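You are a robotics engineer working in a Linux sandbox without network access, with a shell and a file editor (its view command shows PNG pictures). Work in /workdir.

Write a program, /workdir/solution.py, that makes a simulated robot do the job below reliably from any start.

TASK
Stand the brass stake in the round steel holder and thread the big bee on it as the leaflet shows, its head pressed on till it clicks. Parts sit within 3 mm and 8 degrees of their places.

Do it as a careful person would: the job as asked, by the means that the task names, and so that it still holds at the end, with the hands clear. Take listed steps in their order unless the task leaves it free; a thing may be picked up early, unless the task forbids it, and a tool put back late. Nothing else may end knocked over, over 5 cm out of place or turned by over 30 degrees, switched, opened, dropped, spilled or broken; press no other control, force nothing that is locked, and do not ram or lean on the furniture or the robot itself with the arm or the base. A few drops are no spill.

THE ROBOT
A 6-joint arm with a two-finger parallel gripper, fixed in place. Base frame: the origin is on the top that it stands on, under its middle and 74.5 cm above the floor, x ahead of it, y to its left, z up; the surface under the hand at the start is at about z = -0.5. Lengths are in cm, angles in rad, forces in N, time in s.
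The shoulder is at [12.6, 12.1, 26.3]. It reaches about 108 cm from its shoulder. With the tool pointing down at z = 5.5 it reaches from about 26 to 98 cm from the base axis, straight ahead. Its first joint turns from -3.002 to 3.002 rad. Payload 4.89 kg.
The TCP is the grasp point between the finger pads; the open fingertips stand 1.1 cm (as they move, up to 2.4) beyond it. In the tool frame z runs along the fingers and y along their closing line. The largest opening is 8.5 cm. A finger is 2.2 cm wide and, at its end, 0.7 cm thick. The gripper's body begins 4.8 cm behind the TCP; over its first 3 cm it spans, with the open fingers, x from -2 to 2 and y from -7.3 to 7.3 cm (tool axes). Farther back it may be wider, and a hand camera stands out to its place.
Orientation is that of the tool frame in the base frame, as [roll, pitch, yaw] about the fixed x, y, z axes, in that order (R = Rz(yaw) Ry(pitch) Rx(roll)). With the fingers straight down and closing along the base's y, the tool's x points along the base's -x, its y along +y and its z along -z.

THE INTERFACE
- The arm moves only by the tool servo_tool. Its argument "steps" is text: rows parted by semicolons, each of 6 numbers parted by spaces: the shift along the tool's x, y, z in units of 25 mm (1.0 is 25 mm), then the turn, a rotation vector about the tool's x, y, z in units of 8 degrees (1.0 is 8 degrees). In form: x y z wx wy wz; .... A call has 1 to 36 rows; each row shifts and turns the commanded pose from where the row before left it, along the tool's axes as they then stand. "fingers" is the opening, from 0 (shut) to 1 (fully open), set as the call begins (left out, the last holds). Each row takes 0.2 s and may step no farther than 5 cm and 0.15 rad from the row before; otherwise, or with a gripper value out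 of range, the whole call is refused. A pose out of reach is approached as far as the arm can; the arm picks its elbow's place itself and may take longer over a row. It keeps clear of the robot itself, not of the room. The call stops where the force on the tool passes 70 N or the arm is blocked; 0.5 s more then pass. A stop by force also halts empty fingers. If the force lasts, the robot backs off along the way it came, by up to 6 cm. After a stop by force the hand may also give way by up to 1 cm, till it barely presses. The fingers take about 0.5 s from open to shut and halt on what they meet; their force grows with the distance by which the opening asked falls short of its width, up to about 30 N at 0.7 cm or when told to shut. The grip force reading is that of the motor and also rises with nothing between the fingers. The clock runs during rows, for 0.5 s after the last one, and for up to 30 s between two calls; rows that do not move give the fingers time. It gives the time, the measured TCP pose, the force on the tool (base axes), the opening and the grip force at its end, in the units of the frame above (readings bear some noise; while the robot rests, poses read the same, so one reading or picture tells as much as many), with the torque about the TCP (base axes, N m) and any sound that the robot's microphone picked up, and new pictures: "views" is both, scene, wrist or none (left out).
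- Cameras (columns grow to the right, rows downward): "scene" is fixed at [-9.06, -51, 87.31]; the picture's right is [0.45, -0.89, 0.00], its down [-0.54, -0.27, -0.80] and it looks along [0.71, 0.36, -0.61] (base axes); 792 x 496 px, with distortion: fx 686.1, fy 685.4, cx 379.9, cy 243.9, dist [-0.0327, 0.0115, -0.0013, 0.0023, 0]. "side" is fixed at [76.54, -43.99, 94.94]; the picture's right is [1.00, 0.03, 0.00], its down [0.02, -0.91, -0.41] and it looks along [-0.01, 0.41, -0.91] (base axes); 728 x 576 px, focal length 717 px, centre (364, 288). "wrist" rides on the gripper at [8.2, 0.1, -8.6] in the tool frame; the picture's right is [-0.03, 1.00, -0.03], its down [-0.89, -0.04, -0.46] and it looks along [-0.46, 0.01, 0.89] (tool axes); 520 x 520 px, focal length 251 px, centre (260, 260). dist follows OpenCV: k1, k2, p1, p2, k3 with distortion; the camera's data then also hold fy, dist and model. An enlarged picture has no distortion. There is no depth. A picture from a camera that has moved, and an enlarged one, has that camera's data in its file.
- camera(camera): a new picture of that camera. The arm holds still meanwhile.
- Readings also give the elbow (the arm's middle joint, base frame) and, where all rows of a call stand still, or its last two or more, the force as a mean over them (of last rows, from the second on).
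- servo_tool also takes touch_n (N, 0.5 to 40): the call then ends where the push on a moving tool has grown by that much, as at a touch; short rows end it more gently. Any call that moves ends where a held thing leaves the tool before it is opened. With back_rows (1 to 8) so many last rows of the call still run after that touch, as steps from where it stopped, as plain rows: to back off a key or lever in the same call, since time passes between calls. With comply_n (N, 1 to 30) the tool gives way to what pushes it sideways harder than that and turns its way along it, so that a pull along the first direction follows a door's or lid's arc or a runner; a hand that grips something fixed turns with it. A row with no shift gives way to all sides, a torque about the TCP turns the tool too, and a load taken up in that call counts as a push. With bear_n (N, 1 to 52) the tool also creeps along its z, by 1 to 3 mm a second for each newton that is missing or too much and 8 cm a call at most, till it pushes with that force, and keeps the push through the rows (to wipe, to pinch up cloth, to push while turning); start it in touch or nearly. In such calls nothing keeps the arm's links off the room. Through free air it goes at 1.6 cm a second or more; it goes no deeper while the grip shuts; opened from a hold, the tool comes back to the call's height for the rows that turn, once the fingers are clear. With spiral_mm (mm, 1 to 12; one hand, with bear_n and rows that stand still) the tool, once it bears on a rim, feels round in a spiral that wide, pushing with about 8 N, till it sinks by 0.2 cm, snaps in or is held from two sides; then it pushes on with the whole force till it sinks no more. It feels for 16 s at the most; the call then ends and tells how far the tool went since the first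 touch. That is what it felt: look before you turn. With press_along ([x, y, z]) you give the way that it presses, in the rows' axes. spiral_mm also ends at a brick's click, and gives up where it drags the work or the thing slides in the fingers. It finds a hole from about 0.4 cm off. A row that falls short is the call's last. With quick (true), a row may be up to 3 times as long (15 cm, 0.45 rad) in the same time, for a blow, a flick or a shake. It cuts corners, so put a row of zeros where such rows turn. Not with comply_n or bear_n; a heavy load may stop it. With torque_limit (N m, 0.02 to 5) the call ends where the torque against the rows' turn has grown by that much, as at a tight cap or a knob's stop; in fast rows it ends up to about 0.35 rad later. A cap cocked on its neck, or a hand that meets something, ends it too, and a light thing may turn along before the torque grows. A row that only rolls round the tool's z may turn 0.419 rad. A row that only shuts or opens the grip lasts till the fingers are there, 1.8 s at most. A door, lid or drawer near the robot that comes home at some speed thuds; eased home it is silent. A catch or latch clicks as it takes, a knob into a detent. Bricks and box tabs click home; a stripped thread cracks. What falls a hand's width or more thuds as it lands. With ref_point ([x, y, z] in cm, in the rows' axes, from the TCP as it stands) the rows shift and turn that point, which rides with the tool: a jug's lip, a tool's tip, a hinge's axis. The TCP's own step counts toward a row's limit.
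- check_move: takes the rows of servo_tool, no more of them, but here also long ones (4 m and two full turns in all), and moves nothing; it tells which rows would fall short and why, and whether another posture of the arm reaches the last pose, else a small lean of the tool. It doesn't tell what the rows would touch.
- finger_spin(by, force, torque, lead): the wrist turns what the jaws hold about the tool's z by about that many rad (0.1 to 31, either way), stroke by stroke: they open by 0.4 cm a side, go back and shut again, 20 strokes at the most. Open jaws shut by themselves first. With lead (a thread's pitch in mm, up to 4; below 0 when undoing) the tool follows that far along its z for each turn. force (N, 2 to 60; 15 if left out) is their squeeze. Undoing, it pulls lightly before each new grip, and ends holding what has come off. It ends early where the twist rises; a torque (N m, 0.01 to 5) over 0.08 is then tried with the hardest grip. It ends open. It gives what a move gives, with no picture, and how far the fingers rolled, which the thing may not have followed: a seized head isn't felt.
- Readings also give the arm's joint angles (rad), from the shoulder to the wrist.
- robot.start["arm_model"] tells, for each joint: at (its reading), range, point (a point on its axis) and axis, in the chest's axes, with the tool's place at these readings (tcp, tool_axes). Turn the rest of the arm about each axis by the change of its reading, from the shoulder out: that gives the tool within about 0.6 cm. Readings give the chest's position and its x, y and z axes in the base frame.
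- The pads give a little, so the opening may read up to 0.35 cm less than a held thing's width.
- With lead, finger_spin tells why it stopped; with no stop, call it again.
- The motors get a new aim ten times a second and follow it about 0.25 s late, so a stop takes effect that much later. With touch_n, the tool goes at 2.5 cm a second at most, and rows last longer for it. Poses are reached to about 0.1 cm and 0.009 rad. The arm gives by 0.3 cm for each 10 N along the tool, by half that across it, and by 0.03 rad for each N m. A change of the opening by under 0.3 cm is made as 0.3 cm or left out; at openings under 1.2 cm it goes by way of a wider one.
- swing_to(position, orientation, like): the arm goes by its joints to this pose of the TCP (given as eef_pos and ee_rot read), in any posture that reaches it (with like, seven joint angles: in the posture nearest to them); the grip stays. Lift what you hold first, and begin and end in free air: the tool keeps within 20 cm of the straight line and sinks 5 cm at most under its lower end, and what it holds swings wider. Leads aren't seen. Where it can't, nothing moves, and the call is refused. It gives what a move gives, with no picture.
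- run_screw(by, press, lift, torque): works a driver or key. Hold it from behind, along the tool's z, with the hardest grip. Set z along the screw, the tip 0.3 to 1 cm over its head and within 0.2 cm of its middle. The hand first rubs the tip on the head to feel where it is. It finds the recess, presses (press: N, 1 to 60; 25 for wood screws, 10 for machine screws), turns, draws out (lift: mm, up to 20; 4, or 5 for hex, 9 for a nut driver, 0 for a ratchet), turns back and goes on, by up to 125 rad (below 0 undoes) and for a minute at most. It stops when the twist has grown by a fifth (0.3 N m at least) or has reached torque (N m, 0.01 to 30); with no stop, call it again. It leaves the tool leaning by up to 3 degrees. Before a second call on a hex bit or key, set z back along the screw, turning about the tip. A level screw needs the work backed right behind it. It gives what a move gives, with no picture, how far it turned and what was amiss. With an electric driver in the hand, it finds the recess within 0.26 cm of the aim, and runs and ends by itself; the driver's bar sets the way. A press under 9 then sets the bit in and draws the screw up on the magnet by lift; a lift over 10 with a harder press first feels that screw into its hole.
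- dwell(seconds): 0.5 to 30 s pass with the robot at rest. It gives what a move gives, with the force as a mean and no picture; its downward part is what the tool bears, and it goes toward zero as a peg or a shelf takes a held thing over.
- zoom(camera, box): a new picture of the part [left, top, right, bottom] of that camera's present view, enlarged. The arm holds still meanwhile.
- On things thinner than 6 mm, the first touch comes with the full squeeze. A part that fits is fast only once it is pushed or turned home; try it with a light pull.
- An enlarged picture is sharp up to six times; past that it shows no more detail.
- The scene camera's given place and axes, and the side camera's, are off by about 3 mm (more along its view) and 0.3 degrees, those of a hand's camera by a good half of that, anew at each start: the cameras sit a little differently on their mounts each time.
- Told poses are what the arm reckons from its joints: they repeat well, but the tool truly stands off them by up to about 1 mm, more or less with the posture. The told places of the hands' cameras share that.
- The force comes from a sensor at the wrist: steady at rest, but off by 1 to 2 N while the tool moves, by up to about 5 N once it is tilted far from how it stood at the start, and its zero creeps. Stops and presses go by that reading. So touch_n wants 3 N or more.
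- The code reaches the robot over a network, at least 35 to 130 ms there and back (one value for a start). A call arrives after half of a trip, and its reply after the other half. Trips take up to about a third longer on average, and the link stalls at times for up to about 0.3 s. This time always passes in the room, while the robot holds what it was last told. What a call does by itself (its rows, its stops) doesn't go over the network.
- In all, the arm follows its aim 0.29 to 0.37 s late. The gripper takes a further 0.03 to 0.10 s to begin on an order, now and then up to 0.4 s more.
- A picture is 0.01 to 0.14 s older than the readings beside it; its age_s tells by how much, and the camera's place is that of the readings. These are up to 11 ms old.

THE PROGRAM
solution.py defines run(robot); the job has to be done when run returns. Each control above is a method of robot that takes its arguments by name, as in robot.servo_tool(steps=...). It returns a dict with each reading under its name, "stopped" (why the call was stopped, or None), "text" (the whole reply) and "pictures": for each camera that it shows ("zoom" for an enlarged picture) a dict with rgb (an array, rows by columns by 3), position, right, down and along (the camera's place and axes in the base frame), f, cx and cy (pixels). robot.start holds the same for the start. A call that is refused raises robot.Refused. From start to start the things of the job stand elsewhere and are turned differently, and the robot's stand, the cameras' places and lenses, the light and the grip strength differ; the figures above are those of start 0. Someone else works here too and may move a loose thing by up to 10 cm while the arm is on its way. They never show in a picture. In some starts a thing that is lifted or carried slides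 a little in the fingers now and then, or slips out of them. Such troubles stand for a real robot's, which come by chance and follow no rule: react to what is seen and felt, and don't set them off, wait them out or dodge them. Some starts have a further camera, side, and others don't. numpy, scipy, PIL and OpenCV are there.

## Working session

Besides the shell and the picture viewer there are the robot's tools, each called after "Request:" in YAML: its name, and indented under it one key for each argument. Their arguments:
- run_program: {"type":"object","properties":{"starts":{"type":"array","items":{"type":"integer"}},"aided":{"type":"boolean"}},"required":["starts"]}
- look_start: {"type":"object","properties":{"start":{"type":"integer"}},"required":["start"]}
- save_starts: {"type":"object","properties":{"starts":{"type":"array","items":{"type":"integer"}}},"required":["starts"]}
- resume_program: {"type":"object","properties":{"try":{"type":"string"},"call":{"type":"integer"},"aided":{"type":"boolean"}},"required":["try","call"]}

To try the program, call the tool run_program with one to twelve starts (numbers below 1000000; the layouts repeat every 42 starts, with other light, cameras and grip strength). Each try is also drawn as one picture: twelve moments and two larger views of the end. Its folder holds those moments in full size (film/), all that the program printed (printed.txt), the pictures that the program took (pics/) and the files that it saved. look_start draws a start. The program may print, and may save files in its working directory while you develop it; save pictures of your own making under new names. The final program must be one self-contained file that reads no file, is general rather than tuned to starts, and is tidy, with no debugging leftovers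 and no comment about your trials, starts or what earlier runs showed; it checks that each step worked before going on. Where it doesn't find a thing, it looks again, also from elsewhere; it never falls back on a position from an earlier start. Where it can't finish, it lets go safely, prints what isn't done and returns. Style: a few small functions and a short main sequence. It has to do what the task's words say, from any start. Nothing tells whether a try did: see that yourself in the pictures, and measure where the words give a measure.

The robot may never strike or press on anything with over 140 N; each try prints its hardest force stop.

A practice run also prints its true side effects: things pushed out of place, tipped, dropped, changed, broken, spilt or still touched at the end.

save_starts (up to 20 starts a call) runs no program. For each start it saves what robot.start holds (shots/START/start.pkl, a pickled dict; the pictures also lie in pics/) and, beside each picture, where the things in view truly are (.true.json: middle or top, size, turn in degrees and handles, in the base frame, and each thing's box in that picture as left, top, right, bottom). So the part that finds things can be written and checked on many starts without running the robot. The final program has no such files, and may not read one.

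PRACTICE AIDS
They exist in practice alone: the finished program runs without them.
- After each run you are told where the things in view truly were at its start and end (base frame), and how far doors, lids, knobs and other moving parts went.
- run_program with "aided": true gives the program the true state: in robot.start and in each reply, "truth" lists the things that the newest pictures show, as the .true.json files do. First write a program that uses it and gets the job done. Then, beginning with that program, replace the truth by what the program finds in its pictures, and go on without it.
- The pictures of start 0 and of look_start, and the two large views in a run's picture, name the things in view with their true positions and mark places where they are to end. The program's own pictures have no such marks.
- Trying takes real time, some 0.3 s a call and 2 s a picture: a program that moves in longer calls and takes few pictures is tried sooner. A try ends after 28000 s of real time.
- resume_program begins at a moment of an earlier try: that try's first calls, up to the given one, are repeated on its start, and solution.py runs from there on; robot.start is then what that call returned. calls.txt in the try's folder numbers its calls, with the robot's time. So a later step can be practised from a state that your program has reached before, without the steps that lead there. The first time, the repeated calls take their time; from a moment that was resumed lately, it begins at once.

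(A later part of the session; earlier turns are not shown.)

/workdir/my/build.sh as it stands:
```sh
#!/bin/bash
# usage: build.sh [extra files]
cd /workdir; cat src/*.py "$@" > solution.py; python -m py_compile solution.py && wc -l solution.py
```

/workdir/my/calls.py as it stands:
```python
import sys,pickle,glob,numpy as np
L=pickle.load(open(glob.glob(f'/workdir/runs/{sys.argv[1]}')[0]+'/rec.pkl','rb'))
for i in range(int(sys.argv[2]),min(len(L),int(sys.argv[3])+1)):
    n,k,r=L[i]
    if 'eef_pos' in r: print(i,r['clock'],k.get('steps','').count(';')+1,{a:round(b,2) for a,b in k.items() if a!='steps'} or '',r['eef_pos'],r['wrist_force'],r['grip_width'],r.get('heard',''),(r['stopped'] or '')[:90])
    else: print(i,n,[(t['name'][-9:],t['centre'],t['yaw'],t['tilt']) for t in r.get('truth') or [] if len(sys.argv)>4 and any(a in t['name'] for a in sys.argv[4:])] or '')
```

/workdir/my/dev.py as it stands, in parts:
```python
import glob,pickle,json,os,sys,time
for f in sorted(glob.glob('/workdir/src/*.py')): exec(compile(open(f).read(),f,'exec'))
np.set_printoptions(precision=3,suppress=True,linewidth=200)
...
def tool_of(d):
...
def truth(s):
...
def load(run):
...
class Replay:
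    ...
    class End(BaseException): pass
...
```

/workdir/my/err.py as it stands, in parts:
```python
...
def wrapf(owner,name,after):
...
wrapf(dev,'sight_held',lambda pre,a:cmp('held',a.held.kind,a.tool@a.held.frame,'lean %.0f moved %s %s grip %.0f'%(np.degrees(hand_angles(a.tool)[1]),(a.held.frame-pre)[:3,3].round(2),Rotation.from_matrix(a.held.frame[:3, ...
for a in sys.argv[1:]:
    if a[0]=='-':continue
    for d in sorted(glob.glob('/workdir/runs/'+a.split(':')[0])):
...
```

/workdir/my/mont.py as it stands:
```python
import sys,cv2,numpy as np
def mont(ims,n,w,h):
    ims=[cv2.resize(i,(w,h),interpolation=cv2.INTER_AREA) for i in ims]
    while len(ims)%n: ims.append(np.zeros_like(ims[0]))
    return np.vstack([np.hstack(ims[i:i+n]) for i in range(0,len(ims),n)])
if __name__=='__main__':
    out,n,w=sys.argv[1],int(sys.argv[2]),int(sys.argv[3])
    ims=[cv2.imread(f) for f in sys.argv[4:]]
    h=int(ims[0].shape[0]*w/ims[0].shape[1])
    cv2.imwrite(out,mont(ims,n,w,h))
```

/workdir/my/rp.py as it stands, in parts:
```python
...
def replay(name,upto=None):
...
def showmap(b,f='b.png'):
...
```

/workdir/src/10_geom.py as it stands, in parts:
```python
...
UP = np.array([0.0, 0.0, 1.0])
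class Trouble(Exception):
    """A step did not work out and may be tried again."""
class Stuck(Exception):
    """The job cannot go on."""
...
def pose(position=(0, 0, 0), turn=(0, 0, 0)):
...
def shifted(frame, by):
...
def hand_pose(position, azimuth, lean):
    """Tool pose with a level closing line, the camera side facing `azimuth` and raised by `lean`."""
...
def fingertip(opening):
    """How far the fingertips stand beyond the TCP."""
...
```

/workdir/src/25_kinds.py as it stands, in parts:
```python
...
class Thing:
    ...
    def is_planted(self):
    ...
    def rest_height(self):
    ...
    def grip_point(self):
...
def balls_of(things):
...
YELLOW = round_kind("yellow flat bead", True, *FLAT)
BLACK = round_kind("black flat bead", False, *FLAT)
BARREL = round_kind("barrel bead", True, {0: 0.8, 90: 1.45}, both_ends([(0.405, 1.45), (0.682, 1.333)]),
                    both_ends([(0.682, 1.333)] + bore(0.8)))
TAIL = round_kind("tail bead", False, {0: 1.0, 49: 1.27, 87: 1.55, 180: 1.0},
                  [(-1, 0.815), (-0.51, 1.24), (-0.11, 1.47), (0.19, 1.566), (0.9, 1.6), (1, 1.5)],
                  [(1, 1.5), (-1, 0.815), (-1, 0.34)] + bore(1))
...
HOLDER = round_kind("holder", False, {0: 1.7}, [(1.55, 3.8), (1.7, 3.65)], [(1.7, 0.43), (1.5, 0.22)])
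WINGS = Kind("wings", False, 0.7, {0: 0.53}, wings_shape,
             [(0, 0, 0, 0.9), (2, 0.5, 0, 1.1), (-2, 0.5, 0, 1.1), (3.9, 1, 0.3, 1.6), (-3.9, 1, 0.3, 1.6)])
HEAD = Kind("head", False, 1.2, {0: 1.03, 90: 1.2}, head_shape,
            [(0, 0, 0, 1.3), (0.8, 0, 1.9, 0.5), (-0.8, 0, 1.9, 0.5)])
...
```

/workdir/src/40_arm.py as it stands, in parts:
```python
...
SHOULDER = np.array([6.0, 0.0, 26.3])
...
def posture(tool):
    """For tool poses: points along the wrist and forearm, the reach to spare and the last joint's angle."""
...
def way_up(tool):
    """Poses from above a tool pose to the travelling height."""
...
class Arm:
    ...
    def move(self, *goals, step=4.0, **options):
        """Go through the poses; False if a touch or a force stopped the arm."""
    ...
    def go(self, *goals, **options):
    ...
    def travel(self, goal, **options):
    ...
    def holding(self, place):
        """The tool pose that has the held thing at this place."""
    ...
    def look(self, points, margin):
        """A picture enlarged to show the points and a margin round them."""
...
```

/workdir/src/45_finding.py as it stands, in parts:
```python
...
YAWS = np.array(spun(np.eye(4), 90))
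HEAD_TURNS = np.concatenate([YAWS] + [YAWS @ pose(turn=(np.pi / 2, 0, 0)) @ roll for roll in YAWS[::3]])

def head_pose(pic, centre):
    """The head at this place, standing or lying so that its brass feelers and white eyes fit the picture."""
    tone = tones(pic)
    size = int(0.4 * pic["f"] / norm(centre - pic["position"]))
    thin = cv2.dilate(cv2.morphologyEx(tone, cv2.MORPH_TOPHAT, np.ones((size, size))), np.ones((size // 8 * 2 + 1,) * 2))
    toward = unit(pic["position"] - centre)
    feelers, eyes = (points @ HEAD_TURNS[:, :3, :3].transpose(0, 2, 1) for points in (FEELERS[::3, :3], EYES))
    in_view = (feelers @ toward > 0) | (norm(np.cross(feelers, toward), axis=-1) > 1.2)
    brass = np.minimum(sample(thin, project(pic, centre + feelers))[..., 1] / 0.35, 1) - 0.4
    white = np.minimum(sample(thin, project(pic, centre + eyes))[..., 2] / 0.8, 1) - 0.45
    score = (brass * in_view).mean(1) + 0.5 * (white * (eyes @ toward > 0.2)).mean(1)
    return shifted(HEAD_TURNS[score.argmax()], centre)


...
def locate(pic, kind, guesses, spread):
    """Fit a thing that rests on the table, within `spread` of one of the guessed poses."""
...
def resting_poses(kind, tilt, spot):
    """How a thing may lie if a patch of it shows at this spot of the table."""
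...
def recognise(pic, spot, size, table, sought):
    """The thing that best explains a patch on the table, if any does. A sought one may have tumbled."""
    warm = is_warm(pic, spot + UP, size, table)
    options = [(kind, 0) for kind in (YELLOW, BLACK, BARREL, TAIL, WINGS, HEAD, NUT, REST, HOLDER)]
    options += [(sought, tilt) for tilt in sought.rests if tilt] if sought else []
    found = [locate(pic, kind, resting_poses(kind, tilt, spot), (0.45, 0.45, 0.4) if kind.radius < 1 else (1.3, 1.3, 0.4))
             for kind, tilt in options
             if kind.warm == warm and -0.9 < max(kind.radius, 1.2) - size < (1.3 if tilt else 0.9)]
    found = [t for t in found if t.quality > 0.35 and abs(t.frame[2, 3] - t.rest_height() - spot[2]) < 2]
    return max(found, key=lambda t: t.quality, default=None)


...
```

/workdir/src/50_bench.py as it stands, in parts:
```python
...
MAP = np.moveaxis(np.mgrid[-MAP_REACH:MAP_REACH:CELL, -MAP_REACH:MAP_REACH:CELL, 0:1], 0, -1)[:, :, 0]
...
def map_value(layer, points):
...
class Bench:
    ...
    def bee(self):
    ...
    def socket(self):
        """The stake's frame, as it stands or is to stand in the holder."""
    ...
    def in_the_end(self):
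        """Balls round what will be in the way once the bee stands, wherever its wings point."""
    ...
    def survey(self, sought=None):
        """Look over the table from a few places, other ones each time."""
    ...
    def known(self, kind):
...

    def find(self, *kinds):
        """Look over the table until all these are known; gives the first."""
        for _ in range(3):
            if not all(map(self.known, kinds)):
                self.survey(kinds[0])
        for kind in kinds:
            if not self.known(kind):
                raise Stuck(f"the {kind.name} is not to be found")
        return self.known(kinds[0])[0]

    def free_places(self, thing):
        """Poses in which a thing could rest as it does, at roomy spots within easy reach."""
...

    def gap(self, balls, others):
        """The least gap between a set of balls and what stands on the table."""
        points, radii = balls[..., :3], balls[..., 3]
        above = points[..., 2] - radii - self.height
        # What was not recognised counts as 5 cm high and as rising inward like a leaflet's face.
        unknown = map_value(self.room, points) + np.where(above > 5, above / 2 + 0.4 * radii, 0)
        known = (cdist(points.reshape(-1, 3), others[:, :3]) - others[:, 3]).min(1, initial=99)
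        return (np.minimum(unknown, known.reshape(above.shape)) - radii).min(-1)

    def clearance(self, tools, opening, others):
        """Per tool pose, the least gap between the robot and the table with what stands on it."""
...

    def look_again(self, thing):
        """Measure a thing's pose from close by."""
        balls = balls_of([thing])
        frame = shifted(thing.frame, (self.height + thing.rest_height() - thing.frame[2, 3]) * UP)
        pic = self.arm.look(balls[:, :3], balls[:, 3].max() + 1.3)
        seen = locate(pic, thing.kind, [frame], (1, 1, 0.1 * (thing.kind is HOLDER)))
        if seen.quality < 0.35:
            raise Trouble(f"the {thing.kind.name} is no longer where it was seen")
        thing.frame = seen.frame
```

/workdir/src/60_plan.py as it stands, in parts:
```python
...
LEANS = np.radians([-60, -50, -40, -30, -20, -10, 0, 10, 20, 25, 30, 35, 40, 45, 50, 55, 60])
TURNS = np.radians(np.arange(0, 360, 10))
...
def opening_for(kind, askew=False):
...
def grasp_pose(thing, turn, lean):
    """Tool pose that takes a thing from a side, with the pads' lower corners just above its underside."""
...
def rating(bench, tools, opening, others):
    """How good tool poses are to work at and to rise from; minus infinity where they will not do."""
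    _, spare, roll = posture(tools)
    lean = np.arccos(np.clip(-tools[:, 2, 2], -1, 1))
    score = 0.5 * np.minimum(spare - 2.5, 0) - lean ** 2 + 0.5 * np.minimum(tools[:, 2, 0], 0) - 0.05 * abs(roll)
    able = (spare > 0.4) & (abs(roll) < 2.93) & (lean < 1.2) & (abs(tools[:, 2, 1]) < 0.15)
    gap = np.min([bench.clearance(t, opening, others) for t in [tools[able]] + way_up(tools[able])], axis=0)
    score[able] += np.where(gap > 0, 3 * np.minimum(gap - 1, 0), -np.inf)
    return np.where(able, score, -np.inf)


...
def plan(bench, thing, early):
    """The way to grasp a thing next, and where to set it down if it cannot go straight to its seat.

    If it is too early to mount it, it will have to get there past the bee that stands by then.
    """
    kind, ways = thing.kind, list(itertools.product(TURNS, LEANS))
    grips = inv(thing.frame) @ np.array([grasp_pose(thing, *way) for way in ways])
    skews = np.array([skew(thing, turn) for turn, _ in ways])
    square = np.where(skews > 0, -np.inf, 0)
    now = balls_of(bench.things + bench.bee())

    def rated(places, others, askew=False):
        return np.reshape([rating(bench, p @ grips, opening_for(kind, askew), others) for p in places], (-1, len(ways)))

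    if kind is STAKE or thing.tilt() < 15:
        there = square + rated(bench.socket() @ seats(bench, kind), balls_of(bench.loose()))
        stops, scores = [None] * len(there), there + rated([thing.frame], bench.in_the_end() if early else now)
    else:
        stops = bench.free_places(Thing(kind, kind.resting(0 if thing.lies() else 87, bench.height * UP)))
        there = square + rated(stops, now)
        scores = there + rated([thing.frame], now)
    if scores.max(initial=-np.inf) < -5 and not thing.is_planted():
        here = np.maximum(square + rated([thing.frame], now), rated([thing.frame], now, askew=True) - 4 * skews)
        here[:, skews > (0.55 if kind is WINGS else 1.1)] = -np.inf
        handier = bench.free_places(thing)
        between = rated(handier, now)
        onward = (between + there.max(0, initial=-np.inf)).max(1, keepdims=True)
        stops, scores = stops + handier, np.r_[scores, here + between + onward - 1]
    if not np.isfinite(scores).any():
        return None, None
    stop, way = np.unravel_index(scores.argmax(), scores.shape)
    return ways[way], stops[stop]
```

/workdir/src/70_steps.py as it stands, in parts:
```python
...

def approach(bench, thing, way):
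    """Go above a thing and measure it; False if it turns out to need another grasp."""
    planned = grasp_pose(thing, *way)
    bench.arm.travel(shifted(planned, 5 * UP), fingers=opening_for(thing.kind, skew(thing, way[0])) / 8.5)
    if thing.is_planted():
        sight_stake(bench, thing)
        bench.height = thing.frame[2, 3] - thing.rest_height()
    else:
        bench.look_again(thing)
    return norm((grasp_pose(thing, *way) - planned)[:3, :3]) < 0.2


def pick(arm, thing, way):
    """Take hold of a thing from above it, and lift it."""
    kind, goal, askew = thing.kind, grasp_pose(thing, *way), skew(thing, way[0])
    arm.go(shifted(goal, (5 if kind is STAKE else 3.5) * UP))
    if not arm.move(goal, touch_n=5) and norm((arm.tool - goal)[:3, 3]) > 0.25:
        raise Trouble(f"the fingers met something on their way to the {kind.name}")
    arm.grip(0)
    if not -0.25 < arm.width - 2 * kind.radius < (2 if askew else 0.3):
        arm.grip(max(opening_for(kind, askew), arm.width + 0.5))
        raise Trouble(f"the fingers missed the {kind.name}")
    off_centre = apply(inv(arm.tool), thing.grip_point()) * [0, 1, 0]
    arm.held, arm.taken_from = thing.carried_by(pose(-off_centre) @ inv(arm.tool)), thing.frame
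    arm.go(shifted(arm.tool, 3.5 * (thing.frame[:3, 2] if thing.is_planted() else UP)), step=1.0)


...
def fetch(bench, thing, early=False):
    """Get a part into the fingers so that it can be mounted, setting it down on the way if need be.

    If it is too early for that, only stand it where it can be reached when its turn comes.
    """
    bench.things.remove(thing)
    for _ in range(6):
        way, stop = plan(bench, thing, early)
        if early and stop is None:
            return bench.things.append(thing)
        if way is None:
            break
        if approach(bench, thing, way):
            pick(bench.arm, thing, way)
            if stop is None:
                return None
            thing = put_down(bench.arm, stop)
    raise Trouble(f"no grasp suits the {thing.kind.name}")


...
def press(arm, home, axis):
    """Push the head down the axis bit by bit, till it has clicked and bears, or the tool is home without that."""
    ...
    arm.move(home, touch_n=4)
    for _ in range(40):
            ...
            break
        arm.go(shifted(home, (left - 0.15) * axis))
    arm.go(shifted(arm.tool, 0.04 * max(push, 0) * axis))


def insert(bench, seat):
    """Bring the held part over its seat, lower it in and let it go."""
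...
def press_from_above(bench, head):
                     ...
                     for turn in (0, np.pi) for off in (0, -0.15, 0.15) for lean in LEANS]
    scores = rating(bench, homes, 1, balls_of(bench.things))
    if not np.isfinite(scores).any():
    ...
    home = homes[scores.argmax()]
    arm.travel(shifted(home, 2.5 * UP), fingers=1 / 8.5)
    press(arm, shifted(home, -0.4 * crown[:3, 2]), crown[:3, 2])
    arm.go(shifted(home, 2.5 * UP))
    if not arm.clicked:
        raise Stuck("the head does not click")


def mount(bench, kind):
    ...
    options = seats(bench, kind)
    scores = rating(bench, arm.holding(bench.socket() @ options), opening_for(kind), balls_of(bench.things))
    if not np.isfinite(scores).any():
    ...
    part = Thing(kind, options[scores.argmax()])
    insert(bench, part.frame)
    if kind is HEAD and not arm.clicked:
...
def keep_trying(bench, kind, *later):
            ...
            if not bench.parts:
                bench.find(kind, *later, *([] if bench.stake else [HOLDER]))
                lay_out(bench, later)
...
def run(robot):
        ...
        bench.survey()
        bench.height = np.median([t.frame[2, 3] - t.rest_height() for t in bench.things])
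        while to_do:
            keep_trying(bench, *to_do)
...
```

```bash
cd /workdir/my && cat > why.py <<'EOF'
"""why.py RUN n : why the n-th plan that fails does"""
import rp,dev
from rp import *
_p=dev.plan;ims=[]
def p2(b,th,early):
    r=_p(b,th,early)
    if r[0] is None:
        cnt[0]+=1
        print('call',rp.R.i,th.kind.name,th.frame[:3,3],th.frame[:3,2],'free',len(b.free_places(th)))
        ways=list(itertools.product(TURNS,LEANS));P=np.array([grasp_pose(th,*w) for w in ways]);_,sp,ro=posture(P);now=balls_of(b.things+b.bee())
        c=[b.clearance(P,o,now) for o in (7.4,3.9)];up=np.min([b.clearance(t,7.4,now) for t in way_up(P)],0)
        for i in [i for i in np.argsort(-c[1]) if sp[i]>.1 and abs(ro[i])<3.04][:7]: print('  ',np.degrees(ways[i]),'sp %.1f ro %.2f gap %.1f %.1f up %.1f'%(sp[i],ro[i],c[0][i],c[1][i],up[i]))
        ims.append(showmap(b))
        if cnt[0]>=2: raise Replay.End()
    return r
dev.plan=p2
for r in sys.argv[1:]: cnt=[0];replay(r)
cv2.imwrite('a.png',mont(ims,len(ims),420,420))
EOF
python why.py 019_start5 019_start14; grep -n "left the tool" -r ../runs/019_start12/calls.txt | cut -c1-200; python calls.py 019_start12 1 400 head | grep -B9 -A3 'left the' | cut -c1-150;  python calls.py 019_start12 250 400 head | grep head | tail -3
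```

```text
call 51 head [106.914  14.302   0.575] [ 0.74  -0.673  0.001] free 48
   [70. 40.] sp 4.0 ro 2.69 gap 0.5 1.6 up 1.4
   [70. 35.] sp 3.0 ro 2.67 gap 0.2 1.4 up 2.0
   [70. 30.] sp 1.8 ro 2.66 gap -0.1 1.4 up 2.4
   [250. -30.] sp 1.8 ro -0.48 gap -0.1 1.4 up 2.4
   [70. 45.] sp 4.6 ro 2.71 gap 0.6 1.1 up 0.9
   [60. 45.] sp 5.2 ro 2.88 gap -0.5 0.9 up 0.9
   [60. 35.] sp 3.5 ro 2.85 gap -0.6 0.9 up 1.7
call 74 head [106.914  14.302   0.575] [ 0.74  -0.673  0.001] free 48
   [90. 40.] sp 1.6 ro 2.31 gap 1.9 2.5 up 4.0
   [90. 45.] sp 2.2 ro 2.33 gap 1.9 2.3 up 4.5
   [80. 45.] sp 3.6 ro 2.53 gap 1.4 2.2 up 2.9
   [100.  45.] sp 0.3 ro 2.11 gap 2.0 2.0 up 5.6
   [90. 35.] sp 0.8 ro 2.29 gap 1.8 1.8 up 3.9
   [90. 50.] sp 2.5 ro 2.36 gap 1.6 1.6 up 5.2
   [80. 50.] sp 3.9 ro 2.56 gap 1.4 1.5 up 3.8
replay ended 
call 39 head [109.878  -8.11   -0.029] [0.116 0.993 0.   ] free 48
   [250.  40.] sp 0.9 ro -2.90 gap 2.4 2.4 up 3.0
   [250.  45.] sp 1.4 ro -2.92 gap 0.4 0.4 up 3.4
   [310.  50.] sp 0.4 ro 2.41 gap 0.3 0.3 up 0.4
   [ 90. -40.] sp 2.2 ro -0.08 gap -0.5 -0.5 up 1.0
   [310.  55.] sp 0.4 ro 2.45 gap -0.5 -0.5 up 0.3
   [ 80. -40.] sp 1.7 ro 0.08 gap -1.0 -1.0 up 2.7
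   [280.  35.] sp 1.2 ro 2.89 gap -1.3 -1.3 up 1.1
call 62 head [109.878  -8.11   -0.029] [0.116 0.993 0.   ] free 48
   [310.  55.] sp 0.4 ro 2.45 gap -0.8 -0.8 up -0.8
   [ 90. -40.] sp 2.2 ro -0.08 gap -1.1 -1.1 up -0.6
   [ 90. -50.] sp 3.3 ro -0.07 gap -1.7 -1.7 up -0.5
   [130. -50.] sp 0.4 ro -0.73 gap -1.8 -1.8 up -1.7
   [310.  50.] sp 0.4 ro 2.41 gap -1.8 -1.8 up -1.7
   [ 80. -40.] sp 1.7 ro 0.08 gap -2.2 -2.2 up -1.6
   [ 80. -50.] sp 2.7 ro 0.07 gap -2.3 -2.3 up -1.5
replay ended 
239 354.8 2  [81.73, -12.21, 20.46] [0.1, -0.2, 6.8] 1.07  
240 355.9 2  [81.78, -12.23, 20.45] [0.3, 0.0, 8.8] 1.07  
241 357.1 2  [81.79, -12.25, 20.42] [0.1, -0.3, 12.1] 1.07  
242 358.3 2  [81.7, -12.21, 20.4] [-0.1, -0.4, 13.7] 1.07  
243 359.5 2  [81.83, -12.26, 20.37] [0.3, -0.1, 15.5] 1.07  
244 360.7 2  [81.71, -12.22, 20.32] [0.8, -0.3, 17.8] 1.07  
245 361.9 2  [81.74, -12.25, 20.28] [1.0, -0.2, 18.9] 1.07  
246 363.7 2  [81.77, -12.12, 19.87] [0.5, 0.0, 14.9] 0.63 snap 
247 364.9 2  [81.68, -12.08, 19.92] [0.2, 0.0, 5.3] 0.57  
248 365.9 2  [81.73, -12.23, 22.37] [0.1, 0.0, 0.2] 1.01  stopped in row 2: the held thing left the tool; the commanded pose is now the measured one
249 367.6 5  [81.76, -12.26, 31.02] [0.0, 0.1, 0.6] 1.01  
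250 369.4 5  [81.76, -12.26, 31.02] [-0.2, -0.1, 0.4] 1.01  
251 373.0 14 {'fingers': 1.0} [49.78, -11.65, 30.92] [0.7, 0.2, -0.1] 8.53  
335 zoom [('bee head', [81.7, -12.2, 17.2], -20.0, 2)]
336 zoom [('bee head', [81.7, -12.2, 17.2], -20.0, 2)]
339 zoom [('bee head', [81.7, -12.2, 17.2], -20.0, 2)]
```

View /workdir/my/a.png

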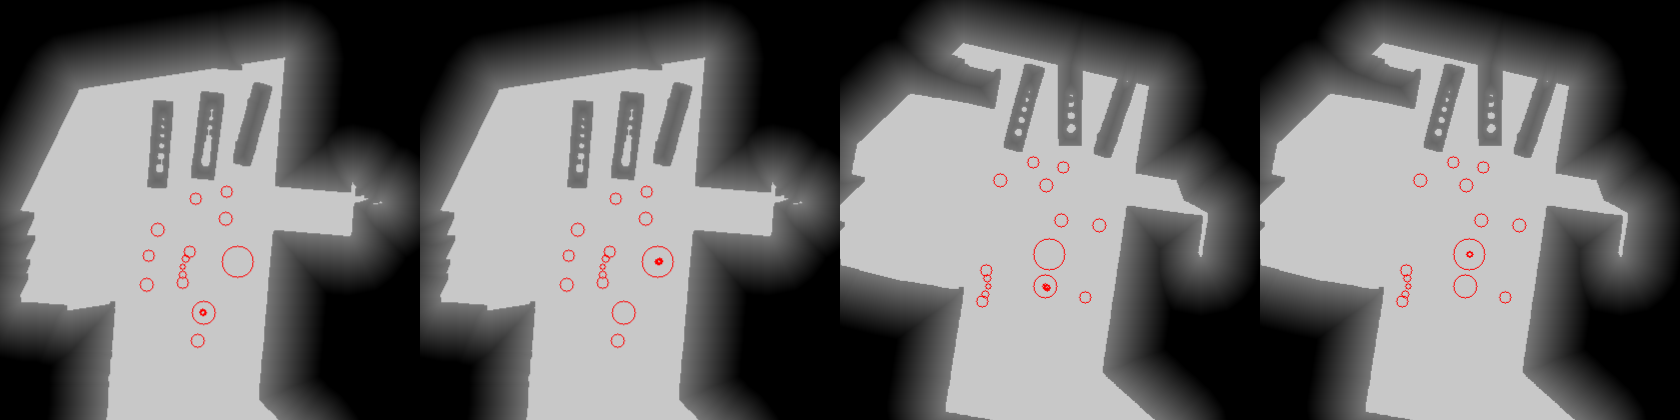

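```bash
cd /workdir/my && python - <<'EOF'
from dev import *
for g in ((0,42,84),(1,43,85),(2,44),(5,47),(34,1000),(35,1001),(20,50000),(21,50001)):
    print([(s,[t['centre'][:2] for n in ('steel holder','bee head') for t in truth(s) if n in t['name']]) for s in g])
e=[]
for r in glob.glob('../runs/019_*'):
    for n,k,x in pickle.load(open(r+'/rec.pkl','rb')):
        j=[v for kk,v in x.items() if 'joint' in kk]
        if j and 'eef_pos' in x: e.append((posture(tool_of(x))[2],j[0][-1]))
e=np.array(e);print(abs(e[:,0]-e[:,1]).max(),abs(e[:,0]+e[:,1]).max(),abs(e).max(0))
EOF
python err.py '019_*' > e.txt 2>&1; grep -E '==|Setback: the|head|held stake' e.txt | cut -c1-170
```

```text
[(0, [[75.7, 5.4], [83.1, -5.0]]), (42, [[75.7, 5.4], [83.1, -5.0]]), (84, [[75.7, 5.4], [83.1, -5.0]])]
[(1, [[74.0, -5.9], [68.9, -22.0]]), (43, [[74.0, -5.9], [68.8, -22.0]]), (85, [[74.0, -5.9], [68.9, -22.0]])]
[(2, [[-1.9, -71.7], [10.7, -70.2]]), (44, [[-1.9, -71.7], [10.7, -70.2]])]
[(5, [[88.9, 12.3], [107.5, 13.9]]), (47, [[79.0, 13.2], [97.5, 14.7]])]
[(34, [[13.6, -90.3], [16.1, -78.3]]), (1000, [[17.2, -84.2], [19.7, -72.2]])]
[(35, [[18.5, -68.9], [5.2, -72.8]]), (1001, [[18.5, -68.9], [5.2, -72.8]])]
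[(20, [[85.4, -14.0], [84.8, -3.8]]), (50000, [[85.4, -14.0], [84.8, -3.8]])]
[(21, [[28.6, -91.8], [33.3, -75.3]]), (50001, [[24.6, -97.7], [29.3, -81.1]])]
0.0024859954228133654 5.742449724538517 [2.871 2.871]
== 019_start12
60 held stake -0.10 0.04 0.05 tilt 2/0  q0.73 lean -0 moved [-0.25  0.14 -0.  ] [-1. -2.  0.] grip 26 wide 0.70
203 look head -0.04 0.01 -0.06 tilt 0/0 yaw -25(-1) q0.58 
214 held head 0.04 0.01 -0.12 tilt 3/3 yaw -19(-0) q0.69 lean -0 moved [-0.06  0.   -0.  ] [-1. -0. -1.] grip 29 wide 0.70
234    top head -0.03 -0.01 -0.21 tilt 2/4 yaw -23(+3) q0.51 
Not done: the head is not to be found. Not in place: head.
== 019_start13
37 look head 0.10 -0.16 -0.06 tilt 90/90 yaw -143(+1) q0.69 
44 held head 0.04 -0.06 -0.05 tilt 91/90 yaw -114(+0) q0.67 lean -0 moved [ 0.1   0.01 -0.11] [ 8. -1.  1.] grip 27 wide 0.81
51 look head 0.17 -0.08 0.15 tilt 90/108 yaw -116(+5) q0.50 
58 held head 0.00 -0.21 0.04 tilt 10/18 yaw -144(+20) q0.36 lean 60 moved [ 0.09 -0.03 -0.19] [ -3. -10.   2.] grip 27 wide 0.68
77 held stake -0.05 -0.08 0.07 tilt 1/0  q0.60 lean -1 moved [-0.07 -0.    0.  ] [-0. -0. -0.] grip 23 wide 0.64
Setback: the tail bead is no longer where it was seen.
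Setback: the tail bead is no longer where it was seen.
286 look head -0.02 -0.04 0.03 tilt 0/0 yaw -140(-0) q0.65 
297 held head -0.02 -0.06 -0.19 tilt 3/2 yaw 160(-0) q0.59 lean 0 moved [-0.07  0.01  0.19] [-0.  1.  0.] grip 27 wide 0.76
315    top head 0.00 -0.04 -0.08 tilt 3/3 yaw 159(+1) q0.66 
== 019_start14
54 held stake -0.00 0.04 0.01 tilt 0/0  q0.69 lean 10 moved [-0.03 -0.01 -0.  ] [ 0. -0.  0.] grip 26 wide 0.67
Setback: the fingers missed the barrel bead.
Setback: no grasp suits the head.
Setback: no grasp suits the head.
Setback: no grasp suits the head.
Setback: no grasp suits the head.
Setback: no grasp suits the head.
Setback: no grasp suits the head.
Setback: no grasp suits the head.
Not done: the head could not be put in its place. Not in place: head.
== 019_start4
36 look head -0.25 -0.09 -0.16 tilt 91/90 yaw 115(-1) q0.64 
43 held head -0.04 0.01 -0.11 tilt 1/1 yaw -119(+1) q0.66 lean 61 moved [ 0.15  0.01 -0.22] [ 1.  1. -1.] grip 44 wide 0.81
62 held stake -0.06 -0.07 -0.06 tilt 0/0  q0.71 lean -0 moved [-0.02  0.08 -0.  ] [-0. -0.  0.] grip 40 wide 0.71
205 look head -0.07 0.02 -0.07 tilt 0/0 yaw -121(-1) q0.64 
216 held head -0.03 0.01 -0.06 tilt 2/2 yaw -179(+0) q0.79 lean 2 moved [0.12 0.02 0.  ] [-1.  0. -1.] grip 44 wide 0.83
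234    top head -0.01 -0.06 -0.22 tilt 2/2 yaw -180(+0) q0.67 
== 019_start5
66 held stake -0.07 0.04 0.41 tilt 0/0  q0.51 lean 21 moved [-0.04  0.04 -0.03] [-0. -0. -0.] grip 40 wide 0.53
Setback: no grasp suits the head.
Setback: no grasp suits the head.
Setback: no grasp suits the head.
Setback: no grasp suits the head.
Setback: no grasp suits the head.
Setback: no grasp suits the head.
Setback: no grasp suits the head.
Not done: the head could not be put in its place. Not in place: head.
== 019_start9
65 look head 0.02 -0.00 -0.11 tilt 90/90 yaw -52(+0) q0.90 
72 held head 0.02 -0.12 -0.06 tilt 1/0 yaw 50(+8) q0.85 lean -40 moved [ 0.06 -0.01 -0.  ] [1. 1. 2.] grip 25 wide 0.87
91 held stake 0.06 -0.01 -0.02 tilt 0/0  q0.68 lean -0 moved [ 0.   -0.01  0.  ] [ 0. -0. -0.] grip 21 wide 0.70
234 look head 0.01 -0.11 -0.06 tilt 0/0 yaw 53(-1) q0.71 
245 held head 0.03 0.01 -0.01 tilt 2/3 yaw 170(-2) q0.71 lean 0 moved [ 0.    0.06 -0.  ] [ 0. -1.  3.] grip 25 wide 0.70
264    top head -0.04 -0.03 -0.05 tilt 2/9 yaw 171(-1) q0.63 
280    top head -0.00 -0.01 -0.02 tilt 2/2 yaw 171(-1) q0.74 
```

```bash
cd /workdir/my && awk '/== 019_start5/,/Setback/' e.txt | head -12 | cut -c1-150; awk '/== 019_start13/,/== 019_start14/' e.txt | sed -n 8,16p | cut -c1-150; python calls.py 019_start13 88 175 tail | grep tail | awk '{k=$5$6$7; if(k!=p)print; p=k}'; grep -B3 -A2 'missed' e.txt | cut -c1-100;  python calls.py 019_start14 150 240 barrel | grep 'rel bead' | awk '{k=$5$6$7; if(k!=p)print; p=k}'; python multi.py 019_start12:58:60 019_start5:52:66 019_start13:51:58 019_start13:88:135:look_again 019_start4:36:36 > /dev/null
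```

```text
== 019_start5
40 look wings -0.01 0.03 0.07 tilt 0/0 yaw -12(-0) q0.81 
47 held wings 0.10 -0.00 0.02 tilt 2/2 yaw -12(-0) q0.80 lean 0 moved [-0.06 -0.05 -0.  ] [ 2. -1. -0.] grip 44 wide 0.81
57 sight stake 0.00 -0.01 0.24 tilt 1/1  q0.63 
64 look holder 0.06 0.08 0.08 tilt 0/0  q0.86 
66 held stake -0.07 0.04 0.41 tilt 0/0  q0.51 lean 21 moved [-0.04  0.04 -0.03] [-0. -0. -0.] grip 40 wide 0.53
74 sight stake 0.04 -0.00 0.10 tilt 2/2  q0.75 
77 look tail b -0.05 -0.00 0.24 tilt 0/0  q0.50 
87 sight stake 0.04 -0.03 0.12 tilt 2/2  q0.71 
88 held tail b -0.02 0.03 0.18 tilt 2/2  q0.68 lean -1 moved [-0.03 -0.05  0.16] [ 0.  1. -0.] grip 43 wide 0.81
96 sight stake 0.01 0.03 0.08 tilt 2/2  q0.71 
96    top tail b 0.01 0.03 0.08 tilt 2/2  q0.72 
77 held stake -0.05 -0.08 0.07 tilt 1/0  q0.60 lean -1 moved [-0.07 -0.    0.  ] [-0. -0. -0.] grip 23 wide 0.64
85 sight stake -0.02 -0.14 0.07 tilt 2/2  q0.75 
Setback: the tail bead is no longer where it was seen.
Setback: the tail bead is no longer where it was seen.
154 look tail b -0.05 -0.04 0.08 tilt 0/0  q0.59 
164 sight stake -0.02 -0.14 0.03 tilt 2/2  q0.73 
165 held tail b -0.07 -0.02 0.09 tilt 3/2  q0.70 lean 1 moved [ 0.05  0.02 -0.  ] [ 0.  1. -0.] grip 26 wide 0.73
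173 sight stake -0.03 -0.03 -0.05 tilt 2/2  q0.67 
173    top tail b -0.03 -0.13 -0.05 tilt 2/2  q0.65 
88 zoom [('tail bead', [67.3, -17.8, 0.4], 160.0, 0)]
162 zoom [('tail bead', [92.3, -14.0, 19.6], 170.0, 2)]
164 zoom [('tail bead', [88.6, -24.4, 20.0], 170.0, 2)]
171 zoom [('tail bead', [88.4, -18.7, 8.0], 172.0, 2)]
176 sight stake -0.01 -0.05 -0.06 tilt 2/2  q0.61 
176    top wings 0.06 0.02 -0.05 tilt 2/2 yaw -20(-0) q0.71 
179 look barrel 0.01 -0.06 0.02 tilt 0/0  q0.93 
Setback: the fingers missed the barrel bead.
219 look barrel -0.06 -0.05 0.02 tilt 0/0  q0.97 
229 sight stake -0.02 0.01 -0.04 tilt 2/2  q0.56 
150 zoom [('rrel bead', [97.2, -1.9, 0.1], -152.0, 0)]
187 zoom [('rrel bead', [87.7, -1.6, 0.1], -149.0, 0)]
227 zoom [('rrel bead', [90.6, -6.2, 19.4], -179.0, 3)]
229 zoom [('rrel bead', [87.1, -16.5, 19.8], -179.0, 3)]
230 zoom [('rrel bead', [87.0, -16.6, 19.8], -179.0, 3)]
236 zoom [('rrel bead', [86.7, -10.7, 14.0], -179.0, 2)]
```

View /workdir/my/a.png

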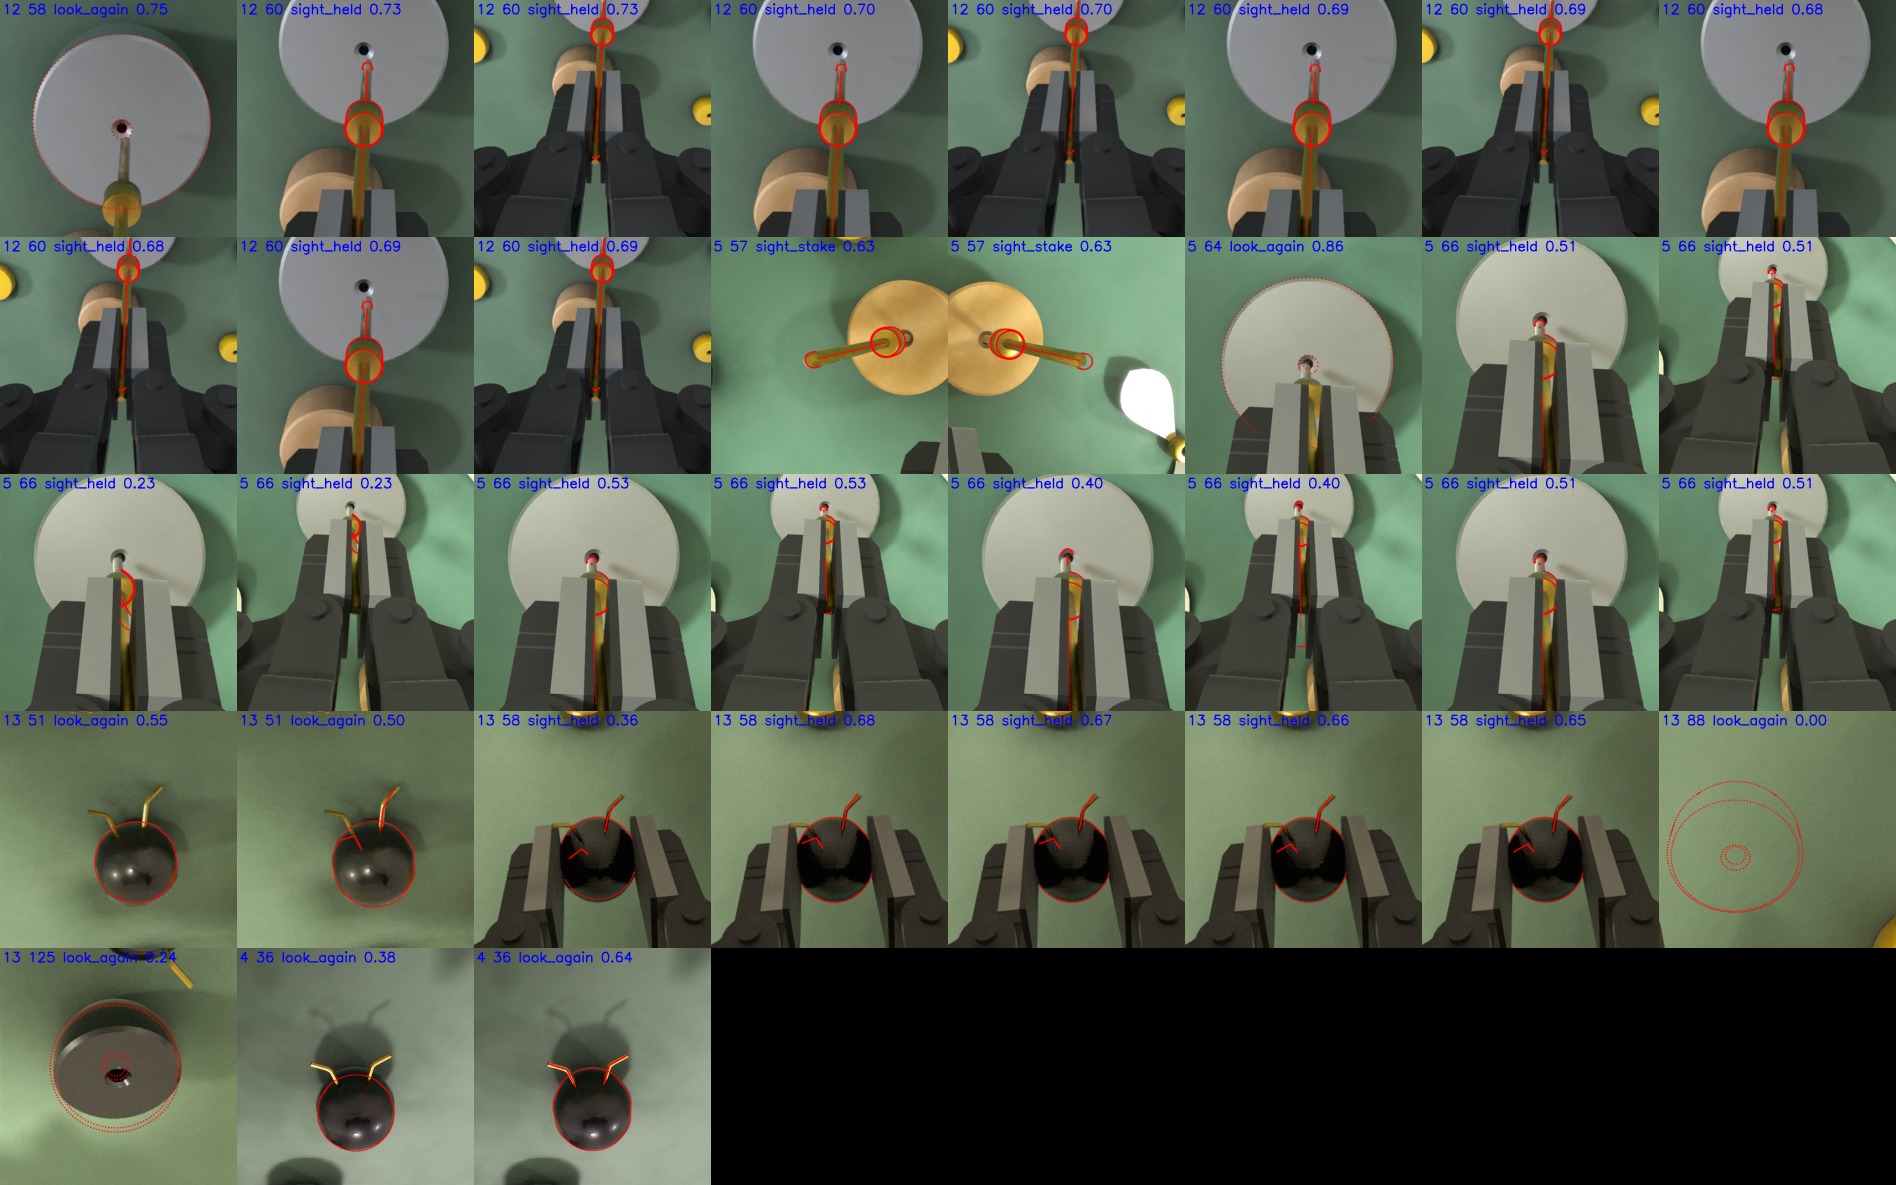

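```bash
cd /workdir && cat > my/ed.py <<'EOF'
def sub(f,*pairs):
    p='/workdir/src/'+f+'.py';s=open(p).read()
    for a,b in zip(pairs[::2],pairs[1::2]):
        if isinstance(a,tuple):
            i=s.index(a[0]);j=s.index(a[1],i) if a[1] else len(s);s=s[:i]+b+s[j:]
        else:
            assert s.count(a)==1,(s.count(a),a);s=s.replace(a,b)
    open(p,'w').write(s)
EOF
cd my && python - <<'EOF'
from ed import sub
sub('45_finding',
('HEAD_TURNS =','\n\n'),'''HEAD_TURNS = np.concatenate([YAWS] + [YAWS @ pose(turn=(tilt, 0, 0)) @ roll
                                      for tilt in np.radians([35, 72, 90, 108]) for roll in YAWS[::3]])''',
'''    return shifted(HEAD_TURNS[score.argmax()], centre)''','''    steady = abs(abs(HEAD_TURNS[:, 2, 2]) - 0.5) > 0.49
    return shifted(HEAD_TURNS[np.argmax(score + 0.04 * steady)], centre)''',
'''    return max(found, key=lambda t: t.quality, default=None)''','''    return max(found, key=lambda t: t.quality - 0.08 * (t.tilt() > 15 and t.kind is not HEAD), default=None)''')
sub('50_bench',
('    def find(','    def gap('),'''    def search(self, *kinds):
        for _ in range(3):
            if not all(map(self.known, kinds)):
                self.survey(next(kind for kind in kinds if not self.known(kind)))

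    def find(self, kind):
        self.search(kind)
        if not self.known(kind):
            raise Stuck(f"the {kind.name} is not to be found")
        return self.known(kind)[0]

    def free_spots(self):
        """A few roomy spots of the table within easy reach, the best first."""
        spots, balls = MAP[::6, ::6].reshape(-1, 3), np.r_[balls_of(self.things), self.in_the_end()]
        gaps = np.c_[map_value(self.bare, spots), cdist(spots[:, :2], balls[:, :2]) - balls[:, 3]].min(1)
        merit = np.minimum(gaps, 7) - 0.2 * np.maximum(abs(norm((spots - SHOULDER)[:, :2], axis=1) - 70) - 12, 0)
        for _ in range(4):
            best = merit.argmax()
            if gaps[best] > 3:
                yield spots[best]
            merit[norm(spots - spots[best], axis=1) < 8] = -np.inf

    def free_places(self, thing):
        """Poses in which a thing could rest as it does now, at the free spots."""
        balls, here = balls_of(self.things + self.bee()), thing.grip_point() * [1, 1, 0]
        places = [place for spot in self.free_spots() for place in pose(spot) @ YAWS[::6] @ shifted(thing.frame, -here)]
        return [place for place in places if self.gap(balls_of([Thing(thing.kind, place)]), balls) > 0.3]

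''',
('    def look_again(',None),'''    def look_again(self, thing):
        """Measure a thing's pose from close by; a bead may prove to lie another way up."""
        kind, balls = thing.kind, balls_of([thing])
        pic = self.arm.look(balls[:, :3], balls[:, 3].max() + 1.3)
        seen = locate(pic, kind, [thing.frame], (1, 1, 0.1 * (kind is HOLDER)))
        for tilt in kind.rests if kind in (TAIL, YELLOW, BLACK, BARREL) else ():
            spot = thing.frame[:3, 3] - thing.rest_height() * UP
            other = locate(pic, kind, resting_poses(kind, tilt, spot), (1, 1, 0))
            seen = other if other.quality > seen.quality + 0.1 else seen
        if seen.quality < 0.35:
            raise Trouble(f"the {kind.name} is no longer where it was seen")
        thing.frame = seen.frame

    def settle(self):
        for thing in self.things:
            thing.frame[2, 3] = self.height + thing.rest_height()


''')
sub('60_plan','(abs(roll) < 2.93)','(abs(roll) < 2.98)',
'''        here[:, skews > (0.55 if kind is WINGS else 1.1)] = -np.inf
        handier = bench.free_places(thing)
        between = rated(handier, now)
        onward = (between + there.max(0, initial=-np.inf)).max(1, keepdims=True)
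        stops, scores = stops + handier, np.r_[scores, here + between + onward - 1]
''','''        here[:, skews > {WINGS: 0.55, HEAD: 1.6}.get(kind, 1.1)] = -np.inf
        handier = bench.free_places(thing)
        onward = (rated(handier, then) + there.max(0, initial=-np.inf)).max(1, keepdims=True)
        stops, scores = stops + handier, np.r_[scores, here + rated(handier, now) + onward - 1]
''',
'''    now = balls_of(bench.things + bench.bee())
''','''    now = then = balls_of(bench.things + bench.bee())
''',
'''        stops, scores = [None] * len(there), there + rated([thing.frame], bench.in_the_end() if early else now)
''','''        stops, then = [None] * len(there), bench.in_the_end() if early else now
''',
'''        scores = there + rated([thing.frame], now)
''','''    scores = there + rated([thing.frame], then)
''',
'''    kind, ways = thing.kind, list(itertools.product(TURNS, LEANS))
''','''    leans = LEANS[LEANS <= 0] if thing.is_planted() else LEANS  # else the fingers would hide the stake's foot
    kind, ways = thing.kind, list(itertools.product(TURNS, leans))
''')
sub('70_steps',
'''        bench.height = thing.frame[2, 3] - thing.rest_height()
''','',
'''    return norm((grasp_pose(thing, *way) - planned)[:3, :3]) < 0.2
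''','''    needed = grasp_pose(thing, *way)
    return norm((needed - planned)[:3, :3]) < 0.2 and posture(needed)[1] > 0.25
''',
'''    if not -0.25 < arm.width - 2 * kind.radius < (2 if askew else 0.3):''','''    if arm.width < kind.radius or abs(arm.width - 2 * kind.radius) > (2 if askew else 0.3):''',
'''    arm.go(shifted(arm.tool, 0.04 * max(push, 0) * axis))''','''    arm.move(shifted(arm.tool, 0.04 * max(push, 0) * axis))''',
'''        arm.go(shifted(home, (left - 0.15) * axis))''','''        arm.move(shifted(home, (left - 0.15) * axis))''',
'''    arm.go(shifted(home, 2.5 * UP))
''','''    arm.go(shifted(home, 2.5 * UP), fingers=opening_for(HEAD) / 8.5)
''',
'''    bench.things.remove(thing)
''','''    bench.settle()
    bench.things.remove(thing)
''',
'bench.find(kind, *later,','bench.search(kind, *later,',
'''        bench.height = np.median([t.frame[2, 3] - t.rest_height() for t in bench.things])
''','''        feel_table(bench)
''',
'''def approach(''','''def best_pose(bench, tools, opening, others):
    scores = rating(bench, np.array(tools), opening, balls_of(others))
    if not np.isfinite(scores).any():
        raise Trouble("there is no room for the hand")
    return scores.argmax()


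def feel_table(bench):
    """Take the table's height from the things on it, then more closely from a light touch."""
    arm = bench.arm
    spots = list(bench.free_spots())
    bench.height = np.median([thing.frame[2, 3] - thing.rest_height() for thing in bench.things])
    tools = [hand_pose(spot + (bench.height + fingertip(2)) * UP, turn, 0) for spot in spots for turn in TURNS]
    tool = tools[best_pose(bench, tools, 2, bench.things)]
    arm.travel(shifted(tool, 1.5 * UP), fingers=2 / 8.5)
    if not arm.move(shifted(tool, -UP), step=0.12, touch_n=4):
        bench.height = arm.tool[2, 3] - fingertip(arm.width)


def approach(''',
('''    scores = rating(bench, homes''','''    arm.travel(shifted(home, 2.5'''),'''    home = homes[best_pose(bench, homes, 1, bench.things)]
''',
('''    scores = rating(bench, arm.holding''','''    insert(bench, part.frame)'''),'''    part = Thing(kind, options[best_pose(bench, arm.holding(bench.socket() @ options), opening_for(kind), bench.things)])
''')
s=open('err.py').read()
s=s.replace("for a in sys.argv[1:]:\n    if a[0]","wrapf(dev,'feel_table',lambda _,b:print('height err %.2f'%(b.height+1.7-[t for x in rp.R.L for t in x[2].get('truth') or [] if 'steel holder' in t['name']][0]['centre'][2]),'survey %.2f'%(np.median([t.frame[2,3]-t.rest_height() for t in b.things])-b.height),b.arm.reply['wrist_force'][2]))\nfor a in sys.argv[1:]:\n    if a[0]")
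open('err.py','w').write(s)
EOF
./build.sh my/rec.py
```

```text
1148 solution.py
```

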